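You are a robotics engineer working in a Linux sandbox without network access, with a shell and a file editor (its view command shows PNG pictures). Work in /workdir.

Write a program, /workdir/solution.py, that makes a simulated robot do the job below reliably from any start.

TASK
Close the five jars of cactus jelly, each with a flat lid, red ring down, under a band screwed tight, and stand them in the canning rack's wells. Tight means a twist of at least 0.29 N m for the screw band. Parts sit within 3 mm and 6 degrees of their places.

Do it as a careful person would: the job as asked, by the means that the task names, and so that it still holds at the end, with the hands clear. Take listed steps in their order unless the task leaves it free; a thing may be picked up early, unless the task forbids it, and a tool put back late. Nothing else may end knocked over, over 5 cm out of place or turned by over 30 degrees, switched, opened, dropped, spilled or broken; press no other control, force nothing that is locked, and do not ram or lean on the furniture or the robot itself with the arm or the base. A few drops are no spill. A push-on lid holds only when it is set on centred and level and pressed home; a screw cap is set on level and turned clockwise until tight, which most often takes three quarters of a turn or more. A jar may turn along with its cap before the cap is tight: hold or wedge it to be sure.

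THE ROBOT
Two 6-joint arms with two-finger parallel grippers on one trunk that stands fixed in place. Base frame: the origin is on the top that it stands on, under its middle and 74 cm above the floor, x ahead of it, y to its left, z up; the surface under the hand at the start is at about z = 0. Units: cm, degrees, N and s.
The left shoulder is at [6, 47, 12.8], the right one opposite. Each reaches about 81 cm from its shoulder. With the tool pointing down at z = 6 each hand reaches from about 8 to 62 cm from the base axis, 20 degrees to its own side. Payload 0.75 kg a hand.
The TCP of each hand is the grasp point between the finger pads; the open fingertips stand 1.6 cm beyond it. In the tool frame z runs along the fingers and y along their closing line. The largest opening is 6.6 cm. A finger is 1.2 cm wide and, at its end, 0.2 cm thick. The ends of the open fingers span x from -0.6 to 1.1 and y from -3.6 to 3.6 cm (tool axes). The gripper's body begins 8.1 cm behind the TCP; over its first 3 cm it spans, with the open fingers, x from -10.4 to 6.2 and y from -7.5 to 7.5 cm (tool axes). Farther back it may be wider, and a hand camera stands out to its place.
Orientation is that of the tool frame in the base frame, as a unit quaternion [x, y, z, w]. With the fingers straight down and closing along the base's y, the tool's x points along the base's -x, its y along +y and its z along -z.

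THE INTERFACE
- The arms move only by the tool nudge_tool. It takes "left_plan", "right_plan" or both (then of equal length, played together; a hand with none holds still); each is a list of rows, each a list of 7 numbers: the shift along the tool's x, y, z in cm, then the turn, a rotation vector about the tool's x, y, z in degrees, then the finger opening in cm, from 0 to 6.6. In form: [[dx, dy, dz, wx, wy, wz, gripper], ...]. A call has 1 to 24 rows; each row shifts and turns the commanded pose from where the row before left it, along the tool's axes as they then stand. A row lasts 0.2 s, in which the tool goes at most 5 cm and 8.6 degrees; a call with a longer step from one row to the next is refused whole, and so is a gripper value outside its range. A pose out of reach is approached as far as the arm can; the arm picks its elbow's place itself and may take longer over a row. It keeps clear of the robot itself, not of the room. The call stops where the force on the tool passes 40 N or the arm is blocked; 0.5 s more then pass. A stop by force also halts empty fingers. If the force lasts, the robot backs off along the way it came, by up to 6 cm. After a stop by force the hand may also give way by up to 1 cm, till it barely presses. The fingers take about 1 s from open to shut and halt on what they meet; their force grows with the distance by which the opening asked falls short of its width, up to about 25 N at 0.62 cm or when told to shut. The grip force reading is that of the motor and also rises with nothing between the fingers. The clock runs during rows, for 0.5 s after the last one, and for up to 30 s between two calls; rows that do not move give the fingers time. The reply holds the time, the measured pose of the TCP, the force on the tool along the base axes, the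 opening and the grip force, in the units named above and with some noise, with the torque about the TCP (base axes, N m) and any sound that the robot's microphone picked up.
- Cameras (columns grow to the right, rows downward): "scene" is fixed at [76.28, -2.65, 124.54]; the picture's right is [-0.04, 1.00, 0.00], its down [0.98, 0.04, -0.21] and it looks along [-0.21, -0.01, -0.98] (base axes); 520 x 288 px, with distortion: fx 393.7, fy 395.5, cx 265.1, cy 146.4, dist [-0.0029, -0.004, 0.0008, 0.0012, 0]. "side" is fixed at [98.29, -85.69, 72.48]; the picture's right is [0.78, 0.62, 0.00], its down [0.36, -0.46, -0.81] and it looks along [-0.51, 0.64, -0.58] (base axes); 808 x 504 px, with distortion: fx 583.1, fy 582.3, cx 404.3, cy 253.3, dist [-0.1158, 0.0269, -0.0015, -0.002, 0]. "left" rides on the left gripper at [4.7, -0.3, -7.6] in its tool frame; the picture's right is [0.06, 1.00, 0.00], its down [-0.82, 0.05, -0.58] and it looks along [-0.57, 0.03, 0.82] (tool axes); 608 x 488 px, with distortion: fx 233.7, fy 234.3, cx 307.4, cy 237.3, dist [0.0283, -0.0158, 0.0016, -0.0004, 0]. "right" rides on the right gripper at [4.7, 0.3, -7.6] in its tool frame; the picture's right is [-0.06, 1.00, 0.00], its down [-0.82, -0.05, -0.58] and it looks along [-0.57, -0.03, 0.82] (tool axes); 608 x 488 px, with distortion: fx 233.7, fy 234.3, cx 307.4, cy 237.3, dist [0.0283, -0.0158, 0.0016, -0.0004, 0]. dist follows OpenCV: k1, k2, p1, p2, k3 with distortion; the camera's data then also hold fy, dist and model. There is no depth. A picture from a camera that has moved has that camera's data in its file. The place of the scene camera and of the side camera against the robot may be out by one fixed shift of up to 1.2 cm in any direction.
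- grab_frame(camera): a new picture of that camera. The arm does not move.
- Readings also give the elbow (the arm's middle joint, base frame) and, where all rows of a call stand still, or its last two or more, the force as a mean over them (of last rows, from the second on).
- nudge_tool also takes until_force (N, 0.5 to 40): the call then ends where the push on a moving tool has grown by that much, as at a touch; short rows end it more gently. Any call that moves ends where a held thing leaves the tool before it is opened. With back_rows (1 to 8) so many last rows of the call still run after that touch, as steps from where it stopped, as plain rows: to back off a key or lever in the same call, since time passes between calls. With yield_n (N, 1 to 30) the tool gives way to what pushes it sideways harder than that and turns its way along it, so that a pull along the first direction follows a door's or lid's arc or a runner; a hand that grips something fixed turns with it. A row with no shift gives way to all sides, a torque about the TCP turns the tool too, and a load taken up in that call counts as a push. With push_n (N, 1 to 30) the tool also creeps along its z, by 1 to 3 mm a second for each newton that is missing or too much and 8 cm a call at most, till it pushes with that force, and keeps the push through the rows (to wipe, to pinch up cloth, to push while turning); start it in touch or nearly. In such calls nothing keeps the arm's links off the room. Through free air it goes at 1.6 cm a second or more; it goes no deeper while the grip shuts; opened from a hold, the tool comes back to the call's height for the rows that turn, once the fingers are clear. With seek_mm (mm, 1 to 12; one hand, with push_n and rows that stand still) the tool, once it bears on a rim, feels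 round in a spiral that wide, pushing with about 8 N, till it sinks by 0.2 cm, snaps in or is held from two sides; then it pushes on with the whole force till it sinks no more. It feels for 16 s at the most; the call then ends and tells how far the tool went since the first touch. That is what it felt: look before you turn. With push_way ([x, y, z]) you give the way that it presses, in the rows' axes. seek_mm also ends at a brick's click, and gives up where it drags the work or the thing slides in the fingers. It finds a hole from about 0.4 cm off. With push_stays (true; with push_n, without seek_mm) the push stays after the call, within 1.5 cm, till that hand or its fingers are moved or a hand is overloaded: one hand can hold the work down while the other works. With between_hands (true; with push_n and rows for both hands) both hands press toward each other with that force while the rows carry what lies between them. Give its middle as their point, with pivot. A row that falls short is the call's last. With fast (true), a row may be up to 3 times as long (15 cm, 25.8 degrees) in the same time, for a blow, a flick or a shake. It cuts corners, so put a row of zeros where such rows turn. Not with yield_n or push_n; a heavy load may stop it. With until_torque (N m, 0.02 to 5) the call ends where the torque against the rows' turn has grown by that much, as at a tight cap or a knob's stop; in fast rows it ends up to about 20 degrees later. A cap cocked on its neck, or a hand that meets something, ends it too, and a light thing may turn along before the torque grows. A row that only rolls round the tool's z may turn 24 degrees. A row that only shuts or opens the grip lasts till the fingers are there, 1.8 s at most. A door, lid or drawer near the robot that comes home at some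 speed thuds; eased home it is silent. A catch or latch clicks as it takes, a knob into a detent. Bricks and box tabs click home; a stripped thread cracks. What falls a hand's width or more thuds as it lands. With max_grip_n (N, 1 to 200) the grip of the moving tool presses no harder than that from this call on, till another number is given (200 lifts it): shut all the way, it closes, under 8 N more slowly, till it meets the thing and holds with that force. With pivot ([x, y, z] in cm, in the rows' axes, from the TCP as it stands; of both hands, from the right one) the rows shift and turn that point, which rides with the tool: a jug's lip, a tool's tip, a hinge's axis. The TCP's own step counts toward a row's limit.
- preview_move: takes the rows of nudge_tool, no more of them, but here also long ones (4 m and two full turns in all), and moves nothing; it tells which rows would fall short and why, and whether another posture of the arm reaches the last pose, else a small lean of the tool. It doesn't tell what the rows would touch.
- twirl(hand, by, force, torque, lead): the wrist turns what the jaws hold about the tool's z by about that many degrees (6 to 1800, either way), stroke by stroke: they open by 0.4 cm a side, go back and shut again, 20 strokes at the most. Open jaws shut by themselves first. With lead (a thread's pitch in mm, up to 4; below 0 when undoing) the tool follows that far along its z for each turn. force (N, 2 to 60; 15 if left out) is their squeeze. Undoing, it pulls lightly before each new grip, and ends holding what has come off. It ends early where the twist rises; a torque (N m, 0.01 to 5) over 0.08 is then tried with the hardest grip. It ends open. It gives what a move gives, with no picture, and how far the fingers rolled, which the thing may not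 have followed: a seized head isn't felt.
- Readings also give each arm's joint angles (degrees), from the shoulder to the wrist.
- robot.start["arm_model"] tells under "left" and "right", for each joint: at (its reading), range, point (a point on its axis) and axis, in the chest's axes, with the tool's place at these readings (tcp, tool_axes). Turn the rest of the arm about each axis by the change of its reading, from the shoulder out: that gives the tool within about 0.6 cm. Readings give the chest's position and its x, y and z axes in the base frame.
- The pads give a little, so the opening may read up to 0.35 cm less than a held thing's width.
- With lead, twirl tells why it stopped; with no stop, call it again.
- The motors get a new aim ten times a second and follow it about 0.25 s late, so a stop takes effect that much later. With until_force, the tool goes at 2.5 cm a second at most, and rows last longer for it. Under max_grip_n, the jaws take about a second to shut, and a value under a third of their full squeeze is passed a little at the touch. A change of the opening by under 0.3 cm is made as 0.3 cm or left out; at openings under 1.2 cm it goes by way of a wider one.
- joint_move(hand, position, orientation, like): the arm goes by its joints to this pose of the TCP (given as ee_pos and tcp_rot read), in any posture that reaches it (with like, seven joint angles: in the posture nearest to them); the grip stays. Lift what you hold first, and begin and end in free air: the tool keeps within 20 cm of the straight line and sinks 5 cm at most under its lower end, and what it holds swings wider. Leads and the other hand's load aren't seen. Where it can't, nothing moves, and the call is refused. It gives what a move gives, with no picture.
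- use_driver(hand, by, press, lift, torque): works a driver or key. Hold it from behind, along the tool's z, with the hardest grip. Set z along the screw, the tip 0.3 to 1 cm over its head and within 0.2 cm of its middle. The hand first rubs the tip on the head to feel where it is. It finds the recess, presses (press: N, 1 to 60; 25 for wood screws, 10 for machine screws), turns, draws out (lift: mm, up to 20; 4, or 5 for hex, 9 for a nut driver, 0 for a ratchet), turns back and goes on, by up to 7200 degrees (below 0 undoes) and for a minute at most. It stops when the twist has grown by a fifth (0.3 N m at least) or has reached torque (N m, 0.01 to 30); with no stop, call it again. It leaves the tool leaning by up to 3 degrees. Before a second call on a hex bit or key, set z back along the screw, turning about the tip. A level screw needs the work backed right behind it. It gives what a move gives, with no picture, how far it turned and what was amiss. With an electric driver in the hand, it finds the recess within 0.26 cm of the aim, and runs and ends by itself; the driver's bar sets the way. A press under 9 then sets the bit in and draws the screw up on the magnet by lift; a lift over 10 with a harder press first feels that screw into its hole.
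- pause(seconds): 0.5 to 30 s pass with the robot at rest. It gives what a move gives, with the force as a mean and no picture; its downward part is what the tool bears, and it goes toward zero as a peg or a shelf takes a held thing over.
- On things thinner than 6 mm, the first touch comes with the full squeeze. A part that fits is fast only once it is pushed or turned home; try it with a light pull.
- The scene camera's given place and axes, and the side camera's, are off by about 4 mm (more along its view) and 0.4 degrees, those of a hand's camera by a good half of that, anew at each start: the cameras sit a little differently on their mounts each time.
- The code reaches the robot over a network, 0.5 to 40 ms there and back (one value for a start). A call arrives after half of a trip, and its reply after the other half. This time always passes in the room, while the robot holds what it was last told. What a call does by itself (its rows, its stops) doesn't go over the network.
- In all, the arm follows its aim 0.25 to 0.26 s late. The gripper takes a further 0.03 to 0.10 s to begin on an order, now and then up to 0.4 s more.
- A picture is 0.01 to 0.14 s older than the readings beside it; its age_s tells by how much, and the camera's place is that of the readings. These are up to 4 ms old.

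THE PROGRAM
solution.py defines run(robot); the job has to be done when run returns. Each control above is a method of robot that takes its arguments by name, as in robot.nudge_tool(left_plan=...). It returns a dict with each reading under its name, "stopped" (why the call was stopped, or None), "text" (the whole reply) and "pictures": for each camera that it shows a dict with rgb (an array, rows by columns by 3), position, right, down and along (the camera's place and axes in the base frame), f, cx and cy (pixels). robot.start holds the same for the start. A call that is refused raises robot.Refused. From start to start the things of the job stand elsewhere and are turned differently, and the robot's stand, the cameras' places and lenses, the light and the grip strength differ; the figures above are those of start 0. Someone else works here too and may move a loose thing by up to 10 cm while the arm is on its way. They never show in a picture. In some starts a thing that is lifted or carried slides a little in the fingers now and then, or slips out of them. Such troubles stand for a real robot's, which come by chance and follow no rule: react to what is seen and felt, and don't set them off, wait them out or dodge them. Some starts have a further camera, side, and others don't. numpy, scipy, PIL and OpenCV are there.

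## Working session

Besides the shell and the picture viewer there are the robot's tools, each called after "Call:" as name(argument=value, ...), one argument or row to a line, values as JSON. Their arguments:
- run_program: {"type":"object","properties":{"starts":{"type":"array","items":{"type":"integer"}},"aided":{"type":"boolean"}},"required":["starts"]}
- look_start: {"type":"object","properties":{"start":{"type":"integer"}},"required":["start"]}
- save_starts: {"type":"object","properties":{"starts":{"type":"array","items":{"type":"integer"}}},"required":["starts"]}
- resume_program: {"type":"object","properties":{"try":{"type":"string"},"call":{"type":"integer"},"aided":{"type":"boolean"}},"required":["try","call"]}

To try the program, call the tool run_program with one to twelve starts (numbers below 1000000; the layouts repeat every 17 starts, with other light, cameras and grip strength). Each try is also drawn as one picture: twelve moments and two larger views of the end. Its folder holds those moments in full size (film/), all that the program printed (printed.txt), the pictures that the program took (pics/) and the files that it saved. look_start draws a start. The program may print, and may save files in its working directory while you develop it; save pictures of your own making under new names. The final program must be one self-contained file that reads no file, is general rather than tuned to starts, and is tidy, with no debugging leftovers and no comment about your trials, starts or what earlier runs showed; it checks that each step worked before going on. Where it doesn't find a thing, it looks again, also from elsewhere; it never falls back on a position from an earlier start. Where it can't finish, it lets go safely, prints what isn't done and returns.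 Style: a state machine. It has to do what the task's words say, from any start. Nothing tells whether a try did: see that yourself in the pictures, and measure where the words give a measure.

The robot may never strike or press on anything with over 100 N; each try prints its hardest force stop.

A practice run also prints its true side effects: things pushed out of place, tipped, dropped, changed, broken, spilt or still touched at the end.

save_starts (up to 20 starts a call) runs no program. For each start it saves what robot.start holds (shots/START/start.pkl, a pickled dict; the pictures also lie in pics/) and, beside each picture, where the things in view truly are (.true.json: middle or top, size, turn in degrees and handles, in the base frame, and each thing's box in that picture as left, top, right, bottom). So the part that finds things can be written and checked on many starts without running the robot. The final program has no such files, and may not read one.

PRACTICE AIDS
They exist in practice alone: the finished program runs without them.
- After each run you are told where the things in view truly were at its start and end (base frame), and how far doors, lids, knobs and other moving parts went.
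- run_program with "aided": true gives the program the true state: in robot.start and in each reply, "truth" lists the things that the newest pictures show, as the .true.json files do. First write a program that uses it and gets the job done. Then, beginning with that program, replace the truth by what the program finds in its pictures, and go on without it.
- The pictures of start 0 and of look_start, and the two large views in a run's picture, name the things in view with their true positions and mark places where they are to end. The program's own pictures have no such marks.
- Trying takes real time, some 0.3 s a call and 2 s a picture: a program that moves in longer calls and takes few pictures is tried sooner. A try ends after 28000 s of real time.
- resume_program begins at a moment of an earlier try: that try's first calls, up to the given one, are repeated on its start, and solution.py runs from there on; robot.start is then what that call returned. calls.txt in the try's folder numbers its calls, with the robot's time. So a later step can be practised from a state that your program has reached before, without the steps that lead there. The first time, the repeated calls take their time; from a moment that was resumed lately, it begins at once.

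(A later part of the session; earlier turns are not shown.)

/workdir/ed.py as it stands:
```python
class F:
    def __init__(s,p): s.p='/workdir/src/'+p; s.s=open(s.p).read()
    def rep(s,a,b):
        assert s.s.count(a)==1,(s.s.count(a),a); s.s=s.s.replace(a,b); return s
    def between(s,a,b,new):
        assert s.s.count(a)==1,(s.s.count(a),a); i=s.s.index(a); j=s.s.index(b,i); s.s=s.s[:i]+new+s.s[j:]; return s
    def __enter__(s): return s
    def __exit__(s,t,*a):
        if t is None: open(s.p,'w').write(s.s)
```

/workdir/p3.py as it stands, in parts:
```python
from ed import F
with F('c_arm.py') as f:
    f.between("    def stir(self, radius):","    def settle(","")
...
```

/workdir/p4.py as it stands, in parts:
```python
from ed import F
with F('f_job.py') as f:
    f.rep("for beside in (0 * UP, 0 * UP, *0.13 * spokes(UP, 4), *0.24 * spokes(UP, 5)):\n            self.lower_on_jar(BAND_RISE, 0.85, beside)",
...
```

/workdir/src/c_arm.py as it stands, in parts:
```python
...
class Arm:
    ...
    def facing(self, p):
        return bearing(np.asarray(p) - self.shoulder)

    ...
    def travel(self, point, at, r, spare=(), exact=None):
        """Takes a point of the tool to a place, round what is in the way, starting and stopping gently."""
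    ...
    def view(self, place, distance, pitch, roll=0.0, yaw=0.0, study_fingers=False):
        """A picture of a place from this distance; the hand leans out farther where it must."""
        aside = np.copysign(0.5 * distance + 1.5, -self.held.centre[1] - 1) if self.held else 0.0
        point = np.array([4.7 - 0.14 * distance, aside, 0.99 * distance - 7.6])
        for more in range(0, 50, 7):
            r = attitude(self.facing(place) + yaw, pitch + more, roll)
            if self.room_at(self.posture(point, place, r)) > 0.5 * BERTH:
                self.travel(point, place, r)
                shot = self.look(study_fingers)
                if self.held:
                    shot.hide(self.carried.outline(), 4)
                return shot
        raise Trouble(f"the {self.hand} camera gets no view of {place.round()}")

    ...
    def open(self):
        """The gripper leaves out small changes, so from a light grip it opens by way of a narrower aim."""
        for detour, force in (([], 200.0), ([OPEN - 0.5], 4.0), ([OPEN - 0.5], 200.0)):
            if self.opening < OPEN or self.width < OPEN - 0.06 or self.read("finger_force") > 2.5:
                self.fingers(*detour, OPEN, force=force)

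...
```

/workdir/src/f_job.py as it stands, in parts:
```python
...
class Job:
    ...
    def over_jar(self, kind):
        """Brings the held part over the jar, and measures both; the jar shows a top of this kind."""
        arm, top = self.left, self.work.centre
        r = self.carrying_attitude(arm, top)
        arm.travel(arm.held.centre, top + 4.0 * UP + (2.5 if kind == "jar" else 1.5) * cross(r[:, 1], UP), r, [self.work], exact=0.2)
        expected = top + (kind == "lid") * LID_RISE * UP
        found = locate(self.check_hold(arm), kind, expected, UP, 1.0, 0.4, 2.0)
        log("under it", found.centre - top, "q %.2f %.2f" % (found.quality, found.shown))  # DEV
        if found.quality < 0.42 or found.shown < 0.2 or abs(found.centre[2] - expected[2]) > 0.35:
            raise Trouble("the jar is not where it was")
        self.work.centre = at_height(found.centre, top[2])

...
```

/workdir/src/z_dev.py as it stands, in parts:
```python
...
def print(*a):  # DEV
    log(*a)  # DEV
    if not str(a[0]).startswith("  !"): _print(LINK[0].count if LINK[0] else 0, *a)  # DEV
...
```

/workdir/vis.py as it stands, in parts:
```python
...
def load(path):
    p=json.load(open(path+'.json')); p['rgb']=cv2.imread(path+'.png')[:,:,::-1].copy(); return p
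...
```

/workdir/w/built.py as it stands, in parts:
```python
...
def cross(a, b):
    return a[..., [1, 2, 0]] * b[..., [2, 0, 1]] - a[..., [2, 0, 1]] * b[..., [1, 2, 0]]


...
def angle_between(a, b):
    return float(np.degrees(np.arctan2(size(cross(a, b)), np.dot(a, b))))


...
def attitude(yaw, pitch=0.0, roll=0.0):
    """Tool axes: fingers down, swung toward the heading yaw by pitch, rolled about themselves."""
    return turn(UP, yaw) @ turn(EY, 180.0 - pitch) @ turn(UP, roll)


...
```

```bash
cd /workdir; cat src/b_vision.py
```

```text
# ---------------------------------------------------------------- pictures

GREY, RED, GOLD = range(3)
ALL, NEAR, FAR, WALL = 0, 1, -1, 2

# Radius and height of each kind of part.
BULK = {"lid": (3.36, 0.3), "band": (3.7, 1.65), "jar": (3.4, 9.6), "closed jar": (3.7, 10.02), "rack": (12.3, 3.85)}

# The edges of each part, from the middle of its top: radius, height, rounding (of a wall: its length),
# the side of the part that shows it, channel, sign of the outward step.
EDGES = {
    "lid": [(3.36, -0.03, 0.0, ALL, GREY, 0), (2.86, 0.0, 0.0, ALL, GREY, 0), (2.57, -0.08, 0.0, ALL, GREY, 0),
            (1.22, -0.08, 0.0, ALL, GREY, 0), (0.97, -0.06, 0.0, ALL, GREY, 0)],
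    "band": [(2.81, 0.0, 0.0, ALL, GREY, 0), (2.80, -0.05, 0.0, NEAR, GOLD, 1),
             (3.29, -0.17, 0.30, FAR, GOLD, -1), (3.53, -1.42, 0.10, NEAR, GOLD, -1)],
    "jar": [(2.82, 0.0, 0.0, NEAR, RED, -1), (2.83, -0.70, 0.0, FAR, RED, -1),
            (3.20, -0.54, 0.0, NEAR, GREY, 0), (3.20, 0.0, 0.0, FAR, GREY, 0)],
    "closed jar": [(3.55, -1.65, 0.0, NEAR, GOLD, 0), (3.29, -0.30, 0.30, NEAR, GOLD, 0), (3.55, -0.4, 1.0, WALL, GOLD, -1)],
    "well": [(3.75, 0.0, 0.18, ALL, GREY, 0), (3.75, 0.0, -0.18, ALL, GREY, 0)],
}
# The edges that a jar shows from the side, counted from its foot.
FLANK = [(3.41, 6.0, 5.0, WALL, GREY, 0), (3.1, 6.0, 5.0, WALL, GREY, 0), (3.1, 6.0, 5.0, WALL, RED, -1),
         (3.1, 0.75, 0.0, NEAR, GREY, 0), (3.1, 0.75, 0.0, NEAR, RED, -1), (2.7, 0.7, 0.7, NEAR, GREY, 0)]

# A finger in the tool frame, y counted outward from its pad.
TIP_Z, TIP_FRONT, TIP_BACK, TIP_THICK = 1.56, -0.09, 0.88, 0.21
FRONT_EDGE, BACK_EDGE = np.array([-1.09, 0.30, -3.0]), np.array([0.30, 0.64, -1.5])
PAD, HEEL = np.array([0.4, 0.0, TIP_Z]), np.array([TIP_BACK, 0.0, TIP_Z])
# The open fingertips are too close for a jar, but the fingers' back edges spread: here they fit its neck, and its band.
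WAIST, ROOT = np.array([1.28, 0.0, -0.44]), np.array([1.88, 0.0, -3.44])


class Shot:
    """A picture and the pose of its camera."""

    def __init__(self, picture):
        self.image = np.asarray(picture["rgb"], np.float32)
        self.origin = np.array(picture["position"], float)
        u, _, v = np.linalg.svd(np.array([picture["right"], picture["down"], picture["along"]], float))
        self.axes = u @ v
        self.focal = np.array([picture["f"], picture.get("fy", picture["f"])], float)
        self.middle = np.array([picture["cx"], picture["cy"]], float)
        self.dist = np.array(picture.get("dist", [0.0] * 5), float)
        self.clear = np.zeros(self.image.shape[:2], np.uint8)
        self.clear[3:-3, 3:-3] = 1
        self.slope_cache = {}

    def move(self, shift, rotation):
        self.origin = rotation @ self.origin + shift
        self.axes = self.axes @ rotation.T

    def project(self, points):
        q = (np.asarray(points, float) - self.origin) @ self.axes.T
        depth = np.maximum(q[..., 2], 0.05)
        x, y = q[..., 0] / depth, q[..., 1] / depth
        r = np.minimum(x * x + y * y, 3.0)
        k1, k2, p1, p2, k3 = self.dist
        gain = 1 + r * (k1 + r * (k2 + r * k3))
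        bent = [x * gain + 2 * p1 * x * y + p2 * (r + 2 * x * x), y * gain + p1 * (r + 2 * y * y) + 2 * p2 * x * y]
        return np.stack(bent, -1) * self.focal + self.middle

    def ray(self, pixels):
        lens = np.array([[self.focal[0], 0, self.middle[0]], [0, self.focal[1], self.middle[1]], [0, 0, 1]])
        q = cv2.undistortPoints(np.asarray(pixels, float).reshape(-1, 1, 2), lens, self.dist).reshape(-1, 2)
        return unit(np.c_[q, np.ones(len(q))] @ self.axes)

    def depth(self, point):
        return float((point - self.origin) @ self.axes[2])

    @staticmethod
    def pick(layer, pixels, mode=cv2.INTER_LINEAR):
        grid = np.asarray(pixels, np.float32)
        grid = grid if grid.ndim == 3 else grid.reshape(-1, 1, 2)
        return cv2.remap(layer, grid, None, mode).reshape(np.shape(pixels)[:-1] + layer.shape[2:])

    def shows(self, pixels):
        return self.pick(self.clear, pixels, cv2.INTER_NEAREST) > 0

    def colours(self, points):
        pixels = self.project(points)
        return self.pick(self.image, pixels)[self.shows(pixels)]

    def slopes(self, channel, blur):
        """The channel's gradient, along columns and along rows."""
        if (channel, blur) not in self.slope_cache:
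            image = cv2.GaussianBlur(self.image, (0, 0), blur)
            r, g, b = np.moveaxis(image, 2, 0)
            if channel == GREY:
                layer = np.dstack([90 * np.log((r + g + b) / 3 + 50), 260 * (r - b) / (r + b + 60)])
            elif channel == RED:
                layer = 150 * (r - g) / (r + g + 30)
            else:
                layer = 200 * ((r + g) / 2 - b) / ((r + g) / 2 + b + 40)
            gain = max(1.0, blur) / 8
            self.slope_cache[channel, blur] = [cv2.Sobel(layer, -1, i, 1 - i) * gain for i in (1, 0)]
        return self.slope_cache[channel, blur]

    def edge_strength(self, pixels, outward, channel, sign, blur):
        """How sharply the channel steps across an edge at these pixels (points by samples)."""
        gx, gy = (self.pick(layer, pixels) for layer in self.slopes(channel, blur))
        nx, ny = outward[:, None, 0].astype(np.float32), outward[:, None, 1].astype(np.float32)
        if channel == GREY:
            nx, ny = nx[..., None], ny[..., None]
        across, along = gx * nx + gy * ny, gx * ny - gy * nx
        if channel == GREY:
            return np.linalg.norm(across, axis=-1) - 0.7 * np.linalg.norm(along, axis=-1)
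        return (sign * across if sign else np.abs(across)) - 0.7 * np.abs(along)

    def hide(self, points, margin=0):
        """Marks the outline of these points as not to be read."""
        hull = cv2.convexHull(np.clip(self.project(points), -4000, 4000).astype(np.int32))
        cv2.fillConvexPoly(self.clear, hull, 0)
        if margin:
            cv2.polylines(self.clear, [hull], True, 0, 2 * margin)

    def hide_fingers(self, position, axes, opening):
        front, back = np.array([TIP_FRONT, 0, TIP_Z]), np.array([TIP_BACK, 0, TIP_Z])
        outer = back + [0, TIP_THICK, 0]
        blade = [front, back, outer, front + 2.4 * FRONT_EDGE, outer + 3.2 * BACK_EDGE, [-2.0, 3.0, -5.6]]
        root = list(itertools.product((-2.0, 2.35), (0.75, 4.4), (-3.3, -6.5)))
        for part, side in itertools.product((blade, root), (1, -1)):
            self.hide(position + ((np.array(part) + [0, opening / 2, 0]) * [1, side, 1]) @ axes.T, 4)
        palm = np.array(list(itertools.product((-8.0, -1.5), (-6.0, 6.0), (-6.3, -7.5))))
        self.hide(position + palm @ axes.T)


def best_along(strength, steps):
    """For each row of samples, where its peak lies, and how high it is."""
    rows = np.arange(len(strength))
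    i = np.clip(strength.argmax(1), 1, len(steps) - 2)
    before, peak, after = strength[rows, i - 1], strength[rows, i], strength[rows, i + 1]
    bend = np.minimum(before - 2 * peak + after, -1e-6)
    where = steps[i] + np.clip(0.5 * (before - after) / bend, -1, 1) * (steps[1] - steps[0])
    return where, np.where((peak >= before) & (peak >= after), peak, 0.0)


def finger_edges(opening):
    """Points on the fingers' outline as the hand camera sees it, and the way it runs there."""
    front, back = np.array([TIP_FRONT, opening / 2, TIP_Z]), np.array([TIP_BACK, opening / 2, TIP_Z])
    long, short = np.linspace(0.12, 1, 10)[:, None], np.linspace(0.2, 0.8, 6)[:, None]
    points = np.vstack([back + [0, TIP_THICK, 0] + long * BACK_EDGE, back + short * (front - back),
                        front + long * FRONT_EDGE])
    ways = np.vstack([0 * long + BACK_EDGE, 0 * short + back - front, 0 * long - FRONT_EDGE])
    return np.vstack([points, points * [1, -1, 1]]), np.vstack([ways, ways * [-1, 1, -1]])


def camera_error(shot, opening, guess):
    """How far a hand camera truly sits from its given place, told by the fingers. The shot is in tool axes."""
    points, ways = finger_edges(opening)
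    light = cv2.GaussianBlur(np.log(shot.image.mean(2) + 30), (0, 0), 0.7)
    shift = np.array(guess, float)
    for span in (14, 9, 5, 3, 2):
        pixels = shot.project(points - shift)
        along = unit(shot.project(points - shift + 0.01 * ways) - pixels)
        outward = np.c_[along[:, 1], -along[:, 0]]
        steps = np.arange(-span, span + 0.1, 0.5)
        line = pixels[:, None] + steps[:, None] * outward[:, None]
        rise = shot.pick(light, line + 0.5 * outward[:, None]) - shot.pick(light, line - 0.5 * outward[:, None])
        where, height = best_along(np.sign(rise.sum()) * rise, steps)
        found, good = pixels + where[:, None] * outward, height > 0.05

        def misfit(x):
            return np.r_[np.sum((shot.project(points - x) - found) * outward, 1)[good], x]

        shift = least_squares(misfit, shift, loss="cauchy", f_scale=span / 4).x
    return shift, float(np.sum(np.abs(misfit(shift)[:-3]) < 0.8) / len(points))


class Part:
    """A round part: the middle of its top, its axis, and how well it fitted the picture that it was seen in."""

    def __init__(self, kind, centre, normal=UP, quality=0.0, shown=0.0):
        self.kind, self.centre, self.normal = kind, np.array(centre, float), np.array(normal, float)
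        self.quality, self.shown = quality, shown

    @property
    def lean(self):
        return angle_between(self.normal, UP)

    @property
    def foot(self):
        return self.centre - BULK[self.kind][1] * self.normal

    def moved(self, shift, rotation):
        return Part(self.kind, rotation @ self.centre + shift, rotation @ self.normal, self.quality, self.shown)

    def outline(self):
        radius, height = BULK[self.kind]
        levels = np.linspace(self.centre, self.foot, int(height / 3) + 2)
        return (levels[:, None] + radius * spokes(self.normal, 16)).reshape(-1, 3)

    def distance(self, points):
        radius, height = BULK[self.kind]
        along = (points - self.centre) @ self.normal
        out = np.linalg.norm(points - self.centre - along[:, None] * self.normal, axis=1) - radius
        return beyond(np.c_[out, np.abs(along + height / 2) - height / 2])


def beyond(excess):
    """The distance from a solid, given how far points lie beyond each pair of its faces."""
    return np.linalg.norm(np.maximum(excess, 0), axis=1) + np.minimum(excess.max(1), 0)


def edges_of(kind, from_side=False):
    flank = FLANK if kind == "closed jar" or kind == "jar" and from_side else []
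    return EDGES[kind] + [(radius, height - BULK[kind][1], *rest) for radius, height, *rest in flank]


def edge_points(shot, edge, centre, normal, count):
    radius, height, rounding, side = edge[:4]
    if side == WALL:
        toward = cross(cross(normal, shot.origin - centre), normal)
        angle = np.degrees(np.arccos(min(radius / size(toward), 1)))
        out = np.repeat([turn(normal, sign * angle) @ unit(toward) for sign in (1, -1)], int(count * rounding / 20) + 3, 0)
        heights = np.tile(np.linspace(height, height - rounding, len(out) // 2), 2)[:, None]
        along = np.sign(cross(out, toward) @ normal)[:, None] * normal
        return centre + heights * normal + radius * out, along, np.full(len(out), angle > 30)
    out = spokes(normal, count)
    along = cross(normal, out)
    points = centre + height * normal + radius * out
    sight = unit(shot.origin - points)
    if rounding:
        points = points + rounding * unit(cross(along, sight)) * np.sign(sight @ normal)[:, None]
    facing = np.sum(out * sight, 1)
    return points, along, np.ones(count, bool) if side == ALL else side * facing > 0


def edge_pixels(shot, edge, centre, normal, count):
    points, along, facing = edge_points(shot, edge, centre, normal, count)
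    pixels = shot.project(points)
    way = unit(shot.project(points + 0.01 * along) - pixels)
    outward = np.c_[way[:, 1], -way[:, 0]]
    return points, pixels, outward * np.sign(np.sum(outward * (pixels - pixels.mean(0)))), facing


def agreement(shot, edges, drawn, place, blur):
    """How well drawn edges agree with the picture in each of many trials; place gives their pixels in these."""
    total, count, whole = 0.0, 0.0, 0
    for edge, (points, pixels, outward, facing) in zip(edges, drawn):
        if facing.any():
            at = place(points[facing, None], pixels[facing, None]).astype(np.float32)
            strength, shown = np.maximum(shot.edge_strength(at, outward[facing], *edge[4:], blur), 0), shot.shows(at)
            total, count, whole = total + np.sum(shown * strength / (strength + 4), 0), count + shown.sum(0), whole + facing.sum()
    return np.atleast_1d(total / (count + 0.25 * whole + 1e-6))


def slide_search(shot, edges, centre, normal, reach, deep):
    """Slides the part's edges over the picture, by up to reach cm across and deep cm in depth."""
    depth = shot.depth(centre)
    span = max(2.0, reach * shot.focal[0] / depth)
    step = max(1.0, span / 14)
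    blur = 0.8 if step < 1.3 else 1.4 if step < 2.4 else 2.2
    grid = np.arange(-span, span + 0.01, step)
    shifts = np.array([s for s in itertools.product(grid, grid) if np.hypot(*s) <= span + 0.01])
    growth = max(edge[0] for edge in edges) * shot.focal[0] / depth * deep / depth
    pivot, best = shot.project(centre), (-1.0, None, None)
    drawn = [edge_pixels(shot, edge, centre, normal, int(14 * edge[0]) + 4) for edge in edges]
    for scale in 1 + np.linspace(-1, 1, 2 * int(np.ceil(growth / step)) + 1) * deep / depth:
        score = agreement(shot, edges, drawn, lambda _, pixels: pivot + (pixels - pivot) * scale + shifts, blur)
        if score.max() > best[0]:
            best = (score.max(), shifts[score.argmax()], scale)
    ray = shot.ray(pivot + best[1])[0]
    return shot.origin + ray * depth / best[2] / (ray @ shot.axes[2])


def locate_held(shot, held, slide, swivel):
    """Fits a part that is held, given in tool axes. Between the fingers it can only slide (cm) and swivel (degrees)."""
    (p, r), edges, pivot = shot.tool, edges_of(held.kind, True), PAD if held.kind == "band" else WAIST
    if held.kind != "band":
        held = held.moved(-EY * (held.centre + held.normal * ((pivot - held.centre) @ held.normal))[1], np.eye(3))
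    sideways = unit(cross(EY, held.normal))
    for axis, span, far in ((EY, swivel, slide), (sideways, swivel / 3, 0.45), (EY, swivel / 2, slide / 2), (sideways, 4, 0.15)):
        slides, trials = box((-far, far), (0, 0), (-far, far), 0.15), []
        for angle in 2.0 * np.arange(-(span // 2), span // 2 + 1):
            part = held.moved(pivot - turn(axis, angle) @ pivot, turn(axis, angle))
            drawn = [edge_pixels(shot, edge, p + r @ part.centre, r @ part.normal, int(10 * edge[0]) + 4) for edge in edges]
            score = agreement(shot, edges, drawn, lambda points, _: shot.project(points + slides @ r.T), 2.2)
            score = score - 0.02 * np.linalg.norm(slides, axis=1) - 0.001 * abs(angle)
            trials.append((score.max(), part.moved(slides[score.argmax()], np.eye(3))))
        held = max(trials, key=lambda trial: trial[0])[1]
    return locate(shot, held.kind, p + r @ held.centre, r @ held.normal, 0.0, 0.1, 2.0, True).moved(-r.T @ p, r.T)


def find_edges(shot, edges, centre, normal, span):
    """Points of the part's edges in view: place, outward way in the picture, the real edge's offset, its strength."""
    steps, found, whole = np.arange(-span - 0.5, span + 0.6, 0.5), [], 0
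    for edge in edges:
        points, pixels, outward, facing = edge_pixels(shot, edge, centre, normal, int(26 * edge[0]) + 4)
        strength = shot.edge_strength(pixels[:, None] + steps[:, None] * outward[:, None], outward, *edge[4:], 0.8)
        found.append(np.column_stack([points, outward, *best_along(strength, steps)])[facing & shot.shows(pixels)])
        whole += facing.sum()
    shot.edge_ids = np.concatenate([[i] * len(f) for i, f in enumerate(found)])  # DEV
    found = np.vstack(found)
    return found[:, :3], found[:, 3:5], found[:, 5], found[:, 6], len(found) / max(whole, 1)


def locate(shot, kind, centre, normal=UP, reach=1.0, deep=0.5, lean=3.0, from_side=False):
    """Fits a part near a guess; reach, deep (cm) and lean (degrees) tell how far off the guess may be."""
    edges, centre, normal = edges_of(kind, from_side), np.array(centre, float), unit(np.array(normal, float))
    if shot.depth(centre) < 4:
        return Part(kind, centre, normal)
    guess, sight, tips, slack = centre, unit(centre - shot.origin), spokes(normal, 4)[:2], max(deep, 0.05)
    while reach > 0.12:
        centre = slide_search(shot, edges, centre, normal, reach, deep)
        reach, deep = reach / 4, deep / 2
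    prior = np.vstack([np.r_[0.4 * sight / slack, 0, 0], np.eye(5)[3:] * 1.5 / lean, np.eye(5)[:3] * 0.3])
    for span in (2.5, 2.5, 2.0, 1.5, 1.5):
        points, outward, offset, strength, shown = find_edges(shot, edges, centre, normal, span)
        if np.sum(strength > 1.2) < 15:
            return Part(kind, centre, normal, 0.0, shown)
        pixels = shot.project(points)
        moves = np.sum((shot.project(points + 0.01 * np.eye(3)[:, None]) - pixels) * outward, 2).T / 0.01
        arms = (points - centre) * RADIAN
        rows = np.c_[moves, (arms @ normal)[:, None] * (moves @ tips.T) - (arms @ tips.T) * (moves @ normal)[:, None]]
        drift = np.r_[prior[:3] @ np.r_[guess - centre, -(tips @ normal) / RADIAN], 0, 0, 0]
        sure, x = np.where(strength > 1.2, np.abs(strength) / (np.abs(strength) + 3), 0), np.zeros(5)
        for scale in np.array([4, 2, 1, 1, 1]) * span / 4:
            weighted = rows.T * sure / (1 + ((rows @ x - offset) / scale) ** 2)
            x = np.linalg.solve(weighted @ rows + prior.T @ prior, weighted @ offset + prior.T @ drift)
        centre, normal = centre + x[:3], unit(normal + RADIAN * x[3:] @ tips)
    return Part(kind, centre, normal, np.mean((sure > 0) & (np.abs(rows @ x - offset) < 0.7)), shown)


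def locate_tilted(shot, part):
    """A part that has fitted poorly may lie at a slant."""
    if part.quality > 0.58:
        return part
    slants = [turn(axis, 15) @ part.normal for axis in spokes(part.normal, 6)]
    fits = [locate(shot, part.kind, part.centre, normal, 0.8, 1.2, 12.0) for normal in slants]
    return max([part, *fits], key=lambda fit: fit.quality * min(fit.shown + 0.4, 1) + 0.05 * (fit is part))


def draw(shot, kind, seen, canvas, zoom=1, corner=(0, 0), colour=(0, 255, 0)):  # DEV
    for edge in edges_of(kind, True):  # DEV
        _, pixels, _, facing = edge_pixels(shot, edge, seen.centre, seen.normal, 40)  # DEV
        for p in ((pixels - corner + 0.5) * zoom - 0.5)[facing & shot.shows(pixels)]:  # DEV
            cv2.circle(canvas, (int(p[0] * 16), int(p[1] * 16)), 12, colour, -1, 8, 4)  # DEV


def ground_plan(shot, height, reach, scale=5):
    """The picture laid out on a level plane round the camera's foot: the plane's points and their pixels."""
    steps = np.arange(-reach, reach, 1 / scale)
    x, y = np.meshgrid(steps + shot.origin[0], steps + shot.origin[1], indexing="ij")
    points = np.dstack([x, y, np.full_like(x, height)])
    pixels = shot.project(points)
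    pixels[unit(points - shot.origin) @ shot.axes[2] < 0.52] = -10
    return points, pixels


def round_things(shot, height, reach, most=14):
    """Where rings about as wide as a jar's mouth show, if they lie at this height."""
    points, pixels = ground_plan(shot, height, reach)
    shown = cv2.erode(shot.shows(pixels).astype(np.float32), np.ones((3, 3)))
    r, g, b = np.moveaxis(cv2.GaussianBlur(shot.pick(shot.image, pixels), (0, 0), 0.7), 2, 0)
    tensor = 0
    for layer in (90 * np.log((r + g + b) / 3 + 50), 260 * (r - b) / (r + b + 60), 150 * (r - g) / (r + g + 30)):
        tensor = tensor + (cv2.Sobel(layer, -1, 1, 0) + 1j * cv2.Sobel(layer, -1, 0, 1)) ** 2 / 64
    tensor = shown * tensor / (np.abs(tensor) + 9)
    steps = np.arange(-22, 23) / 5
    offset = steps + 1j * steps[:, None]
    ring = np.exp(-((np.abs(offset) - 3.1) / 0.6) ** 2).astype(np.float32)
    radial = (ring * np.exp(2j * np.angle(offset))).astype(np.complex64)
    score = sum(cv2.filter2D(np.ascontiguousarray(part(tensor), np.float32), -1, part(radial).copy()) for part in (np.real, np.imag))
    score = score / (0.7 * cv2.filter2D(shown, -1, ring) + 0.3 * ring.sum())
    peaks = (score == cv2.dilate(score, np.ones((21, 21)))) & (score > 0.2)
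    order = np.argsort(-score[peaks])[:most]
    return points[peaks][order], score[peaks][order]


def colour_shares(shot, centre, normal, radii):
    """The shares of red, gold and grey on circles round a point."""
    colours = shot.colours(centre + np.multiply.outer(radii, spokes(normal, 36)).reshape(-1, 3))
    if len(colours) < 10:
        return 0.0, 0.0, 0.0
    r, g, b = colours.T + 4
    red = (g < 0.55 * r) & (b > 0.75 * g)
    gold = (b < 0.56 * g) & (g > 0.6 * r)
    grey = np.minimum(b, g) > 0.72 * r
    return red.mean(), gold.mean(), grey.mean()
```

```bash
cd /workdir; cat src/a_base.py src/d_find.py src/e_room.py src/z_dev.py
```

```text
import itertools
from contextlib import suppress
from functools import cache, partial

import cv2
import numpy as np
from scipy.optimize import least_squares
from scipy.spatial.transform import Rotation

RADIAN = np.pi / 180
UP = np.array([0.0, 0.0, 1.0])
EX, EY = np.array([1.0, 0.0, 0.0]), np.array([0.0, 1.0, 0.0])


# ---------------------------------------------------------------- geometry

def unit(v):
    return v / np.maximum(np.linalg.norm(v, axis=-1, keepdims=True), 1e-9)


def size(v):
    return float(np.linalg.norm(v))


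def cross(a, b):
    return a[..., [1, 2, 0]] * b[..., [2, 0, 1]] - a[..., [2, 0, 1]] * b[..., [1, 2, 0]]


def turn(axis, degrees):
    x, y, z = axis
    skew = np.array([[0, -z, y], [z, 0, -x], [-y, x, 0]], float)
    a = np.radians(degrees)
    return np.eye(3) + np.sin(a) * skew + (1 - np.cos(a)) * skew @ skew


def to_matrix(vector):
    return turn(unit(np.asarray(vector, float)), size(vector))


def to_vector(matrix):
    return Rotation.from_matrix(matrix).as_rotvec(degrees=True)


def angle_between(a, b):
    return float(np.degrees(np.arctan2(size(cross(a, b)), np.dot(a, b))))


def swing(a, b):
    """The shortest rotation that takes direction a to direction b."""
    return turn(unit(cross(a, b)), angle_between(a, b))


def heading(degrees):
    return turn(UP, degrees)[:, 0]


def bearing(v):
    return float(np.degrees(np.arctan2(v[1], v[0])))


def wrap(degrees):
    return (degrees + 180.0) % 360.0 - 180.0


def at_height(p, z):
    return np.array([p[0], p[1], z], float)


def apart(a, b):
    """Distance seen from above."""
    return size(np.asarray(a)[:2] - np.asarray(b)[:2])


def attitude(yaw, pitch=0.0, roll=0.0):
    """Tool axes: fingers down, swung toward the heading yaw by pitch, rolled about themselves."""
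    return turn(UP, yaw) @ turn(EY, 180.0 - pitch) @ turn(UP, roll)


def spokes(normal, count):
    a = unit(cross(normal, EY if abs(normal[1]) < 0.9 else EX))
    t = np.linspace(0, 2 * np.pi, count, endpoint=False)[:, None]
    return np.cos(t) * a + np.sin(t) * cross(normal, a)


def box(xs, ys, zs, step=2.5):
    """Points that fill a box."""
    return np.array(list(itertools.product(*(np.linspace(a, b, int(np.ceil(abs(b - a) / step)) + 1) for a, b in (xs, ys, zs)))))


class Trouble(Exception):
    """A step did not work as it should."""


# ---------------------------------------------------------------- finding the parts

USUAL_TOP = {"lid": 2.58, "band": 2.65, "jar": 10.6}


def kind_by_colour(shot, centre, normal=UP):
    red, _, grey = colour_shares(shot, centre, normal, [0.6, 1.4, 2.1])
    _, gold_rim, grey_rim = colour_shares(shot, centre, normal, [3.0, 3.2, 3.4])
    if gold_rim > 0.35:
        return "band"
    if red > 0.15:
        return "jar"
    return "lid" if min(grey, grey_rim) > 0.5 else None


def parts_in(shot, kinds, height, rough=False):
    """The parts of these kinds that a picture shows with their tops near a height. Rough, while its tilt is unknown."""
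    found = []
    for centre, score in zip(*round_things(shot, height, 36)):
        kind, distance = kind_by_colour(shot, centre), size(centre - shot.origin)
        if score > 0.45 and kind in kinds:
            part = locate(shot, kind, centre, UP, 1.0, 0.1 * distance if rough else 1.6, 8.0)
            part = part if rough or distance > 30 else locate_tilted(shot, part)
            if part.quality > 0.35 and part.shown > 0.4:
                found.append(part)
    return found


def on_plane(shot, point, height):
    """Where the line of sight through a point meets a level plane."""
    way = point - shot.origin
    return shot.origin + way * (height - shot.origin[2]) / way[2]


def adjust(arm, shots, kinds):
    """Calibrates an arm by pictures of the parts as they lie."""
    places = {}
    for rough in (True, False):
        arm.model.sightings = []
        for shot in shots:
            arm.place(shot)
            for part in parts_in(shot, kinds, USUAL_TOP[kinds[0]], rough):
                at = on_plane(shot, part.centre, USUAL_TOP[part.kind])
                near = [key for key in places if key[0] == part.kind and apart(places[key], at) < 4.5]
                if part.shown > 0.6 and size(at - shot.origin) < (33 if rough else 38):
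                    arm.note(shot, near[0] if near else (part.kind, at.tobytes()), USUAL_TOP[part.kind], part)
            if rough and arm.model.sightings:
                places = arm.model.calibrate()
    if len(arm.model.sightings) < 6:
        raise Trouble(f"the {arm.hand} camera sees too few parts to be calibrated")
    arm.model.calibrate()


# ---------------------------------------------------------------- the fixtures

CARD_SIZE, CARD_LEAN = (30.4, 42.0), 28.0
MAT_SIZE, MAT_TOP = (32.8, 40.2), 1.0
BOARD_SIZE = (33.0, 27.6)
RACK_RADIUS, RACK_FLOOR = 12.3, 0.8
WELLS, WELL_CIRCLE, WELL_HEIGHT = 5, 8.33, 3.65


class Spot:
    """Where a fixture stands and how it is turned."""

    def __init__(self, x, y, yaw=0.0, quality=0.0):
        self.origin, self.yaw, self.axes, self.quality = np.array([x, y, 0.0]), yaw, turn(UP, yaw), quality

    def world(self, points):
        return np.asarray(points, float) @ self.axes.T + self.origin

    def local(self, points):
        return (np.asarray(points, float) - self.origin) @ self.axes

    def inside(self, point, extent):
        """How far a point lies inside the fixture's edge."""
        return float(np.min(np.array(extent) / 2 - np.abs(self.local(point)[:2])))


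def frame_outline(length, width):
    """Points round a rectangle and the outward way at each."""
    run = np.linspace(-0.46, 0.46, 16)[:, None]
    sides = [(sign * a * depth / 2 + run * b * breadth, sign * a + 0 * run)
             for a, b, depth, breadth in ((EX, EY, length, width), (EY, EX, width, length)) for sign in (1, -1)]
    return np.vstack([side[0] for side in sides]), np.vstack([side[1] for side in sides])


def outline(name):
    if name == "rack":
        return RACK_RADIUS * spokes(UP, 48) + RACK_FLOOR * UP, spokes(UP, 48)
    if name == "card":
        points, outward = frame_outline(*CARD_SIZE)
        lean, low = turn(EY, 90 - CARD_LEAN), points[:, 0] > -0.15 * CARD_SIZE[0]
        return (points[low] - CARD_SIZE[0] / 2 * EX) @ lean.T, outward[low] @ lean.T
    points, outward = frame_outline(*(MAT_SIZE if name == "mat" else BOARD_SIZE))
    return points + MAT_TOP * UP, outward


def fit_outline(shot, name, middle, spans):
    """Finds a pale fixture on the wooden top, by the step in colour round it; spans are x, y and turn."""
    points, outward = outline(name)
    r, g, b = np.moveaxis(cv2.GaussianBlur(shot.image, (0, 0), 0.8), 2, 0)
    warmth = np.where((r + g + b > 130) & (shot.clear > 0), (r - b + 2 * (r - g)) / (r + g + b + 30), np.nan)
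    best, spans = np.array(middle, float), np.array(spans, float)
    for step in (1.2, 0.4, 0.15):
        steps = np.array([step, step, 2.5 * step])
        xs, ys, yaws = (at + gap * np.arange(-(span // gap), span // gap + 1) for at, span, gap in zip(best, spans, steps))
        places, found = np.array(list(itertools.product(xs, ys, [0.0])))[:, None], []
        for yaw in yaws:
            inner, outer = (shot.pick(warmth, shot.project(places + (points + side * (0.3 + step / 2) * outward) @ turn(UP, yaw).T))
                            for side in (-1, 1))
            score = np.mean(np.tanh(np.nan_to_num(outer - inner) / 0.05), 1)
            found.append((score.max(), *places[score.argmax(), 0, :2], yaw))
        quality, *best = max(found)
        spans = np.minimum(spans, 1.5 * steps)
    return Spot(*best, quality)


def wells_of(rack):
    return [rack.world(WELL_CIRCLE * heading(72.0 * k) + WELL_HEIGHT * UP) for k in range(WELLS)]


def find_rack(shot, guess, span):
    """The rack's place by its plate, and its turn by its rings; of the five like turns, the nearest to the guess."""
    x, y = fit_outline(shot, "rack", (*guess.origin[:2], 0.0), (span, span, 0.0)).origin[:2]
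    shifts = np.array(list(itertools.product(range(-6, 7, 2), repeat=2)))

    def rings_show(rack):
        drawn = [edge_pixels(shot, edge, well, UP, 40)[1:3] for well in wells_of(rack) for edge in EDGES["well"]]
        pixels, outward = np.concatenate(drawn, axis=1)
        strength = np.maximum(shot.edge_strength(pixels[:, None] + shifts, outward, GREY, 0, 1.4), 0)
        return np.sum(shot.shows(pixels[:, None] + shifts) * strength / (strength + 4), 0).max()

    return max((Spot(x, y, guess.yaw + yaw) for yaw in np.arange(-36, 36, 1.5)), key=rings_show)


def wells_in(shot, rack, numbers=range(WELLS)):
    """The rings that a picture shows well, by their numbers."""
    seen = {k: locate(shot, "well", wells_of(rack)[k], UP, 0.8, 0.5, 1.0) for k in numbers}
    return {k: well for k, well in seen.items() if well.quality > 0.38 and well.shown > 0.5}


def rack_through(centres, weights, guess):
    """The rack whose wells lie nearest to these centres; a single well leaves its turn as guessed."""
    numbers = list(centres)
    given = np.array([centres[k][:2] for k in numbers])

    def misfit(x):
        gaps = (np.array(wells_of(Spot(*x)))[numbers, :2] - given) * np.array(weights)[:, None]
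        return np.r_[gaps.ravel(), 0.02 * (x[2] - guess.yaw)]

    return Spot(*least_squares(misfit, [*guess.origin[:2], guess.yaw], loss="soft_l1", f_scale=0.06).x)


class Room:
    """The fixtures and the loose parts as they were last seen."""

    def __init__(self, scene):
        self.parts = []
        self.fit(scene)

    def fit(self, scene):
        self.card = fit_outline(scene, "card", (28, -5, 0), (14, 16, 24))
        self.mat = fit_outline(scene, "mat", (52, 28, 0), (14, 14, 15))
        self.board = fit_outline(scene, "board", (52, -40, 0), (14, 14, 15))
        self.rack = fit_outline(scene, "rack", (50, -5, 0), (20, 20, 0))

    def floor(self, point):
        """The height of the surface under a point."""
        if max(self.mat.inside(point, MAT_SIZE), self.board.inside(point, BOARD_SIZE)) > 0:
            return MAT_TOP
        return RACK_FLOOR if apart(point, self.rack.origin) < RACK_RADIUS else 0.0

    def shift(self, by):
        self.card, self.mat, self.board, self.rack = (
            Spot(*(spot.origin + by)[:2], spot.yaw) for spot in (self.card, self.mat, self.board, self.rack))

    def card_distance(self, points):
        half = np.array([*CARD_SIZE, 1.0]) / 2
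        return beyond(np.abs(self.card.local(points) @ turn(EY, 90 - CARD_LEAN) + half * [1, 0, 1]) - half).min()

    def distance(self, points, spare=()):
        """The least distance of these points from the card, the rack and the parts, but for the spared ones."""
        gaps = [self.card_distance(points)]
        gaps += [part.distance(points).min() for part in self.parts if part not in spare]
        if self.rack not in spare:
            gaps.append(Part("rack", at_height(self.rack.origin, BULK["rack"][1])).distance(points).min())
        return float(min(gaps))

    def hide_card(self, shot):
        """Its drawings of bands and jars are not to be taken for parts."""
        points = self.card.world(box((-CARD_SIZE[0], 0), np.array([-0.5, 0.5]) * CARD_SIZE[1], (0, 0)) @ turn(EY, 90 - CARD_LEAN).T)
        ahead = points[unit(points - shot.origin) @ shot.axes[2] > 0.45]
        if len(ahead) > 2:
            shot.hide(ahead, 2)

    def of_kind(self, *kinds):
        return [part for part in self.parts if part.kind in kinds]

    def at(self, part):
        """What is now known to be in a part's place."""
        return next((known for known in self.of_kind(part.kind) if apart(known.centre, part.centre) < 3.5), part)

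    def forget(self, *parts):
        self.parts = [part for part in self.parts if part not in parts]

    def learn(self, part):
        """Takes note of a part, in place of whatever was known to be there."""
        self.forget(*[known for known in self.parts if apart(known.centre + known.foot, part.centre + part.foot) < 2 * 3.5])
        self.parts.append(part)
        return part
import pickle, time, glob as _glob  # DEV
np.set_printoptions(precision=2, suppress=True, linewidth=200)  # DEV
RESUME, STOP, T0, LINK, SHOTS = None, None, time.time(), [None], []  # DEV
NAMES = {"lid": "flat lid", "band": "screw band", "jar": "jelly jar", "closed jar": "screw band"}  # DEV
def log(*a):  # DEV
    with open("log.txt", "a") as f: _print(LINK[0].count if LINK[0] else 0, *a, file=f)  # DEV
import builtins; _print = builtins.print  # DEV
def print(*a):  # DEV
    log(*a)  # DEV
    if not str(a[0]).startswith("  !"): _print(LINK[0].count if LINK[0] else 0, *a)  # DEV
def keep(arm, shot):  # DEV
    SHOTS.append((arm.link.count, arm.hand, shot.origin, shot.axes, shot.tool, shot.q, arm.width, shot.focal, shot.middle, shot.dist, arm.held and (arm.held.kind, arm.held.centre, arm.held.normal)))  # DEV
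    pickle.dump(SHOTS, open("shots.pkl", "wb"))  # DEV
def nearest_true(link, name, at):  # DEV
    return min([t for t in link.truth or [] if t["name"] == name], key=lambda t: size(np.array(t["centre"]) - at), default=None)  # DEV
def tell(job, tag, part, fresh=False):  # DEV
    text = ""  # DEV
    if fresh and job.link.truth: job.scene()  # DEV
    mid = part.centre - part.normal * {"lid": 0.18, "band": 0.83, "jar": 4.8, "closed jar": 0.83}[part.kind]  # DEV
    t = nearest_true(job.link, NAMES[part.kind], mid)  # DEV
    if t: text = "| true %s d %s tilt %s" % (t["centre"], mid - t["centre"], t["tilt"])  # DEV
    log(tag, part.kind, part.centre, "lean %.1f q %.2f %.2f" % (part.lean, part.quality, part.shown), text)  # DEV
def angles(stroke):  # DEV
    link = stroke.arm.link  # DEV
    if not link.truth or not WATCH: return ""  # DEV
    link.call("grab_frame", camera="side" if "side" in WATCH else "scene")  # DEV
    j, b = nearest_true(link, "jelly jar", stroke.centre), nearest_true(link, "screw band", stroke.centre)  # DEV
    return "jar %s %s band %s %s" % (j["centre"], j["yaw"], b["centre"], b["yaw"])  # DEV
WATCH = ""  # DEV
def checkpoint(job, state):  # DEV
    LINK[0] = job.link  # DEV
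    name = getattr(state, "func", state).__name__  # DEV
    log("==", name, "t %.0f real %.0f" % (job.link.reading["t"], time.time() - T0))  # DEV
    robot, reading = job.link.robot, job.link.reading  # DEV
    plays = [a.__dict__.pop("play", None) for a in (job.left, job.right)]  # DEV
    job.link.robot, job.link.reading = None, {k: v for k, v in reading.items() if k != "pictures"}  # DEV
    known = [a.known for a in (job.left, job.right)]  # DEV
    job.left.known = job.right.known = (None, None)  # DEV
    pickle.dump((job, state), open("state_%d.pkl" % job.link.count, "wb"))  # DEV
    job.link.robot, job.link.reading = robot, reading  # DEV
    for a, play in zip((job.left, job.right), plays): a.__dict__.update({"play": play} if play else {})  # DEV
    if STOP and STOP(job, name): raise SystemExit  # DEV
def dev_run(robot):  # DEV
    if not RESUME: return run(robot)  # DEV
    job, state = pickle.load(open(sorted(_glob.glob("/workdir/runs/%s*/state_%d.pkl" % RESUME))[0], "rb"))  # DEV
    job.link.robot, job.link.truth = robot, robot.start.get("truth")  # DEV
    if EDIT: state = EDIT(job) or state  # DEV
    job.run(state)  # DEV
EDIT, HALT, PROBES = None, False, None  # DEV
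def trace(job, arm, kind):  # DEV
    inner = arm.play  # DEV
    def play(rows, **options):  # DEV
        inner(rows, **options)  # DEV
        F, (p, r) = arm.read("contact_force"), arm.pose  # DEV
        job.link.call("grab_frame", camera=arm.hand)  # DEV
        t = nearest_true(job.link, NAMES[kind], p)  # DEV
        log("   ~ corner", p + r @ HEEL, "F", F, "w", arm.width, arm.read("finger_force"), "rows", len(rows), t and (t["centre"], t["tilt"]), [u["centre"] for u in job.link.truth if "rack" in u["name"]])  # DEV
    arm.play = play  # DEV
```

```bash
cd /workdir; cat > p.py <<'EOF'
from ed import F
with F('f_job.py') as f:
    f.rep('''        arm.travel(arm.held.centre, top + 4.0 * UP + (2.5 if kind == "jar" else 1.5) * cross(r[:, 1], UP), r, [self.work], exact=0.2)
''','''        ahead = 1.5 if kind == "lid" else 5.0 - 0.115 * angle_between(r[:, 2], -UP)
        arm.travel(arm.held.centre, top + 4.2 * UP + ahead * cross(r[:, 1], UP), r, exact=0.2)
''')
    f.rep('found.quality < 0.42 or found.shown < 0.2 or','found.quality < 0.42 or found.shown < 0.12 or')
with F('c_arm.py') as f:
    f.rep('''        """A picture of a place from this distance; the hand leans out farther where it must."""''','''        """A picture of a place from this distance; the hand leans and turns otherwise where it must."""''')
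    f.rep('''        for more in range(0, 50, 7):
            r = attitude(self.facing(place) + yaw, pitch + more, roll)
''','''        for off, more in itertools.product((0, 20, -20), (0, 7, 14, -7, 21, 28, -14, 35, 42, -21)):
            r = attitude(self.facing(place) + yaw + off, pitch + more, roll)
''')
EOF
python p.py; python - <<'EOF'
import json,glob
for n in (0,4,7,11,15):
    t=json.load(open(glob.glob(f'/workdir/shots/{n}/pics/*scene*.true.json')[0]))
    things=t if isinstance(t,list) else t.get('things',t)
    print(n)
    for u in things:
        if 'jar' in u['name'] or 'board' in u['name'] or 'rack' in u['name']:
            print('  ',{k:v for k,v in u.items() if k not in('box',)})
EOF
```

```text
0
   {'name': 'canning rack', 'centre': [45.5, -4.0, 1.9], 'size': [24.8, 24.8, 3.8], 'yaw': 92.0, 'tilt': 0, 'foot_top_z': [0.0, 3.8]}
   {'name': 'jelly jar', 'centre': [60.8, -47.2, 5.8], 'size': [6.8, 6.8, 9.6], 'yaw': -63.0, 'tilt': 0, 'foot_top_z': [1.0, 10.6]}
   {'name': 'jelly jar', 'centre': [55.9, -27.6, 5.8], 'size': [6.8, 6.8, 9.6], 'yaw': 163.0, 'tilt': 0, 'foot_top_z': [1.0, 10.6]}
   {'name': 'jelly jar', 'centre': [45.8, -31.3, 5.8], 'size': [6.8, 6.8, 9.6], 'yaw': 0.0, 'tilt': 0, 'foot_top_z': [1.0, 10.6]}
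   {'name': 'jelly jar', 'centre': [32.1, -56.2, 3.4], 'size': [6.8, 6.8, 9.6], 'yaw': 2.0, 'tilt': 90, 'foot_top_z': [-0.5, 7.3]}
   {'name': 'jelly jar', 'centre': [35.0, -34.8, 5.8], 'size': [6.8, 6.8, 9.6], 'yaw': -8.0, 'tilt': 0, 'foot_top_z': [1.0, 10.6]}
4
   {'name': 'canning rack', 'centre': [48.2, -8.7, 1.9], 'size': [24.8, 24.8, 3.8], 'yaw': 89.0, 'tilt': 0, 'foot_top_z': [0.0, 3.8]}
   {'name': 'jelly jar', 'centre': [50.2, -28.9, 5.8], 'size': [6.8, 6.8, 9.6], 'yaw': -85.0, 'tilt': 0, 'foot_top_z': [1.0, 10.6]}
   {'name': 'jelly jar', 'centre': [43.3, -47.5, 5.8], 'size': [6.8, 6.8, 9.6], 'yaw': -151.0, 'tilt': 0, 'foot_top_z': [1.0, 10.6]}
   {'name': 'jelly jar', 'centre': [67.0, -29.1, 5.8], 'size': [6.8, 6.8, 9.6], 'yaw': -114.0, 'tilt': 0, 'foot_top_z': [1.0, 10.6]}
   {'name': 'jelly jar', 'centre': [64.4, -62.7, 3.4], 'size': [6.8, 6.8, 9.6], 'yaw': 6.0, 'tilt': 90, 'foot_top_z': [-0.5, 7.3]}
   {'name': 'jelly jar', 'centre': [40.5, -29.8, 5.8], 'size': [6.8, 6.8, 9.6], 'yaw': -89.0, 'tilt': 0, 'foot_top_z': [1.0, 10.6]}
7
   {'name': 'canning rack', 'centre': [49.3, -11.5, 1.9], 'size': [24.8, 24.8, 3.8], 'yaw': 84.0, 'tilt': 0, 'foot_top_z': [0.0, 3.8]}
   {'name': 'jelly jar', 'centre': [52.9, -35.5, 5.8], 'size': [6.8, 6.8, 9.6], 'yaw': 135.0, 'tilt': 0, 'foot_top_z': [1.0, 10.6]}
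   {'name': 'jelly jar', 'centre': [67.9, -33.0, 5.8], 'size': [6.8, 6.8, 9.6], 'yaw': -100.0, 'tilt': 0, 'foot_top_z': [1.0, 10.6]}
   {'name': 'jelly jar', 'centre': [51.3, -53.7, 5.8], 'size': [6.8, 6.8, 9.6], 'yaw': 16.0, 'tilt': 0, 'foot_top_z': [1.0, 10.6]}
   {'name': 'jelly jar', 'centre': [42.1, -47.2, 5.8], 'size': [6.8, 6.8, 9.6], 'yaw': 172.0, 'tilt': 0, 'foot_top_z': [1.0, 10.6]}
   {'name': 'jelly jar', 'centre': [28.3, -37.9, 3.4], 'size': [6.8, 6.8, 9.6], 'yaw': 91.0, 'tilt': 90, 'foot_top_z': [-0.5, 7.3]}
11
   {'name': 'canning rack', 'centre': [53.7, -10.9, 1.9], 'size': [24.8, 24.8, 3.8], 'yaw': 87.0, 'tilt': 0, 'foot_top_z': [0.0, 3.8]}
   {'name': 'jelly jar', 'centre': [64.4, -48.0, 5.8], 'size': [6.8, 6.8, 9.6], 'yaw': 137.0, 'tilt': 0, 'foot_top_z': [1.0, 10.6]}
   {'name': 'jelly jar', 'centre': [59.3, -36.6, 5.8], 'size': [6.8, 6.8, 9.6], 'yaw': 138.0, 'tilt': 0, 'foot_top_z': [1.0, 10.6]}
   {'name': 'jelly jar', 'centre': [51.9, -53.3, 5.8], 'size': [6.8, 6.8, 9.6], 'yaw': -60.0, 'tilt': 0, 'foot_top_z': [1.0, 10.6]}
   {'name': 'jelly jar', 'centre': [27.3, -53.0, 3.4], 'size': [6.8, 6.8, 9.6], 'yaw': 97.0, 'tilt': 90, 'foot_top_z': [-1.2, 7.9]}
   {'name': 'jelly jar', 'centre': [41.9, -37.3, 5.8], 'size': [6.8, 6.8, 9.6], 'yaw': 129.0, 'tilt': 0, 'foot_top_z': [1.0, 10.6]}
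15
   {'name': 'canning rack', 'centre': [47.9, -4.5, 1.9], 'size': [24.8, 24.8, 3.8], 'yaw': 91.0, 'tilt': 0, 'foot_top_z': [0.0, 3.8]}
   {'name': 'jelly jar', 'centre': [31.8, -34.9, 5.8], 'size': [6.8, 6.8, 9.6], 'yaw': 115.0, 'tilt': 0, 'foot_top_z': [1.0, 10.6]}
   {'name': 'jelly jar', 'centre': [47.0, -23.3, 5.8], 'size': [6.8, 6.8, 9.6], 'yaw': -22.0, 'tilt': 0, 'foot_top_z': [1.0, 10.6]}
   {'name': 'jelly jar', 'centre': [56.6, -48.6, 5.8], 'size': [6.8, 6.8, 9.6], 'yaw': -134.0, 'tilt': 0, 'foot_top_z': [1.0, 10.6]}
   {'name': 'jelly jar', 'centre': [44.9, -58.4, 3.4], 'size': [6.8, 6.8, 9.6], 'yaw': -177.0, 'tilt': 90, 'foot_top_z': [-1.4, 8.2]}
   {'name': 'jelly jar', 'centre': [33.1, -58.5, 3.4], 'size': [6.8, 6.8, 9.6], 'yaw': 1.0, 'tilt': 90, 'foot_top_z': [-1.4, 8.2]}
```

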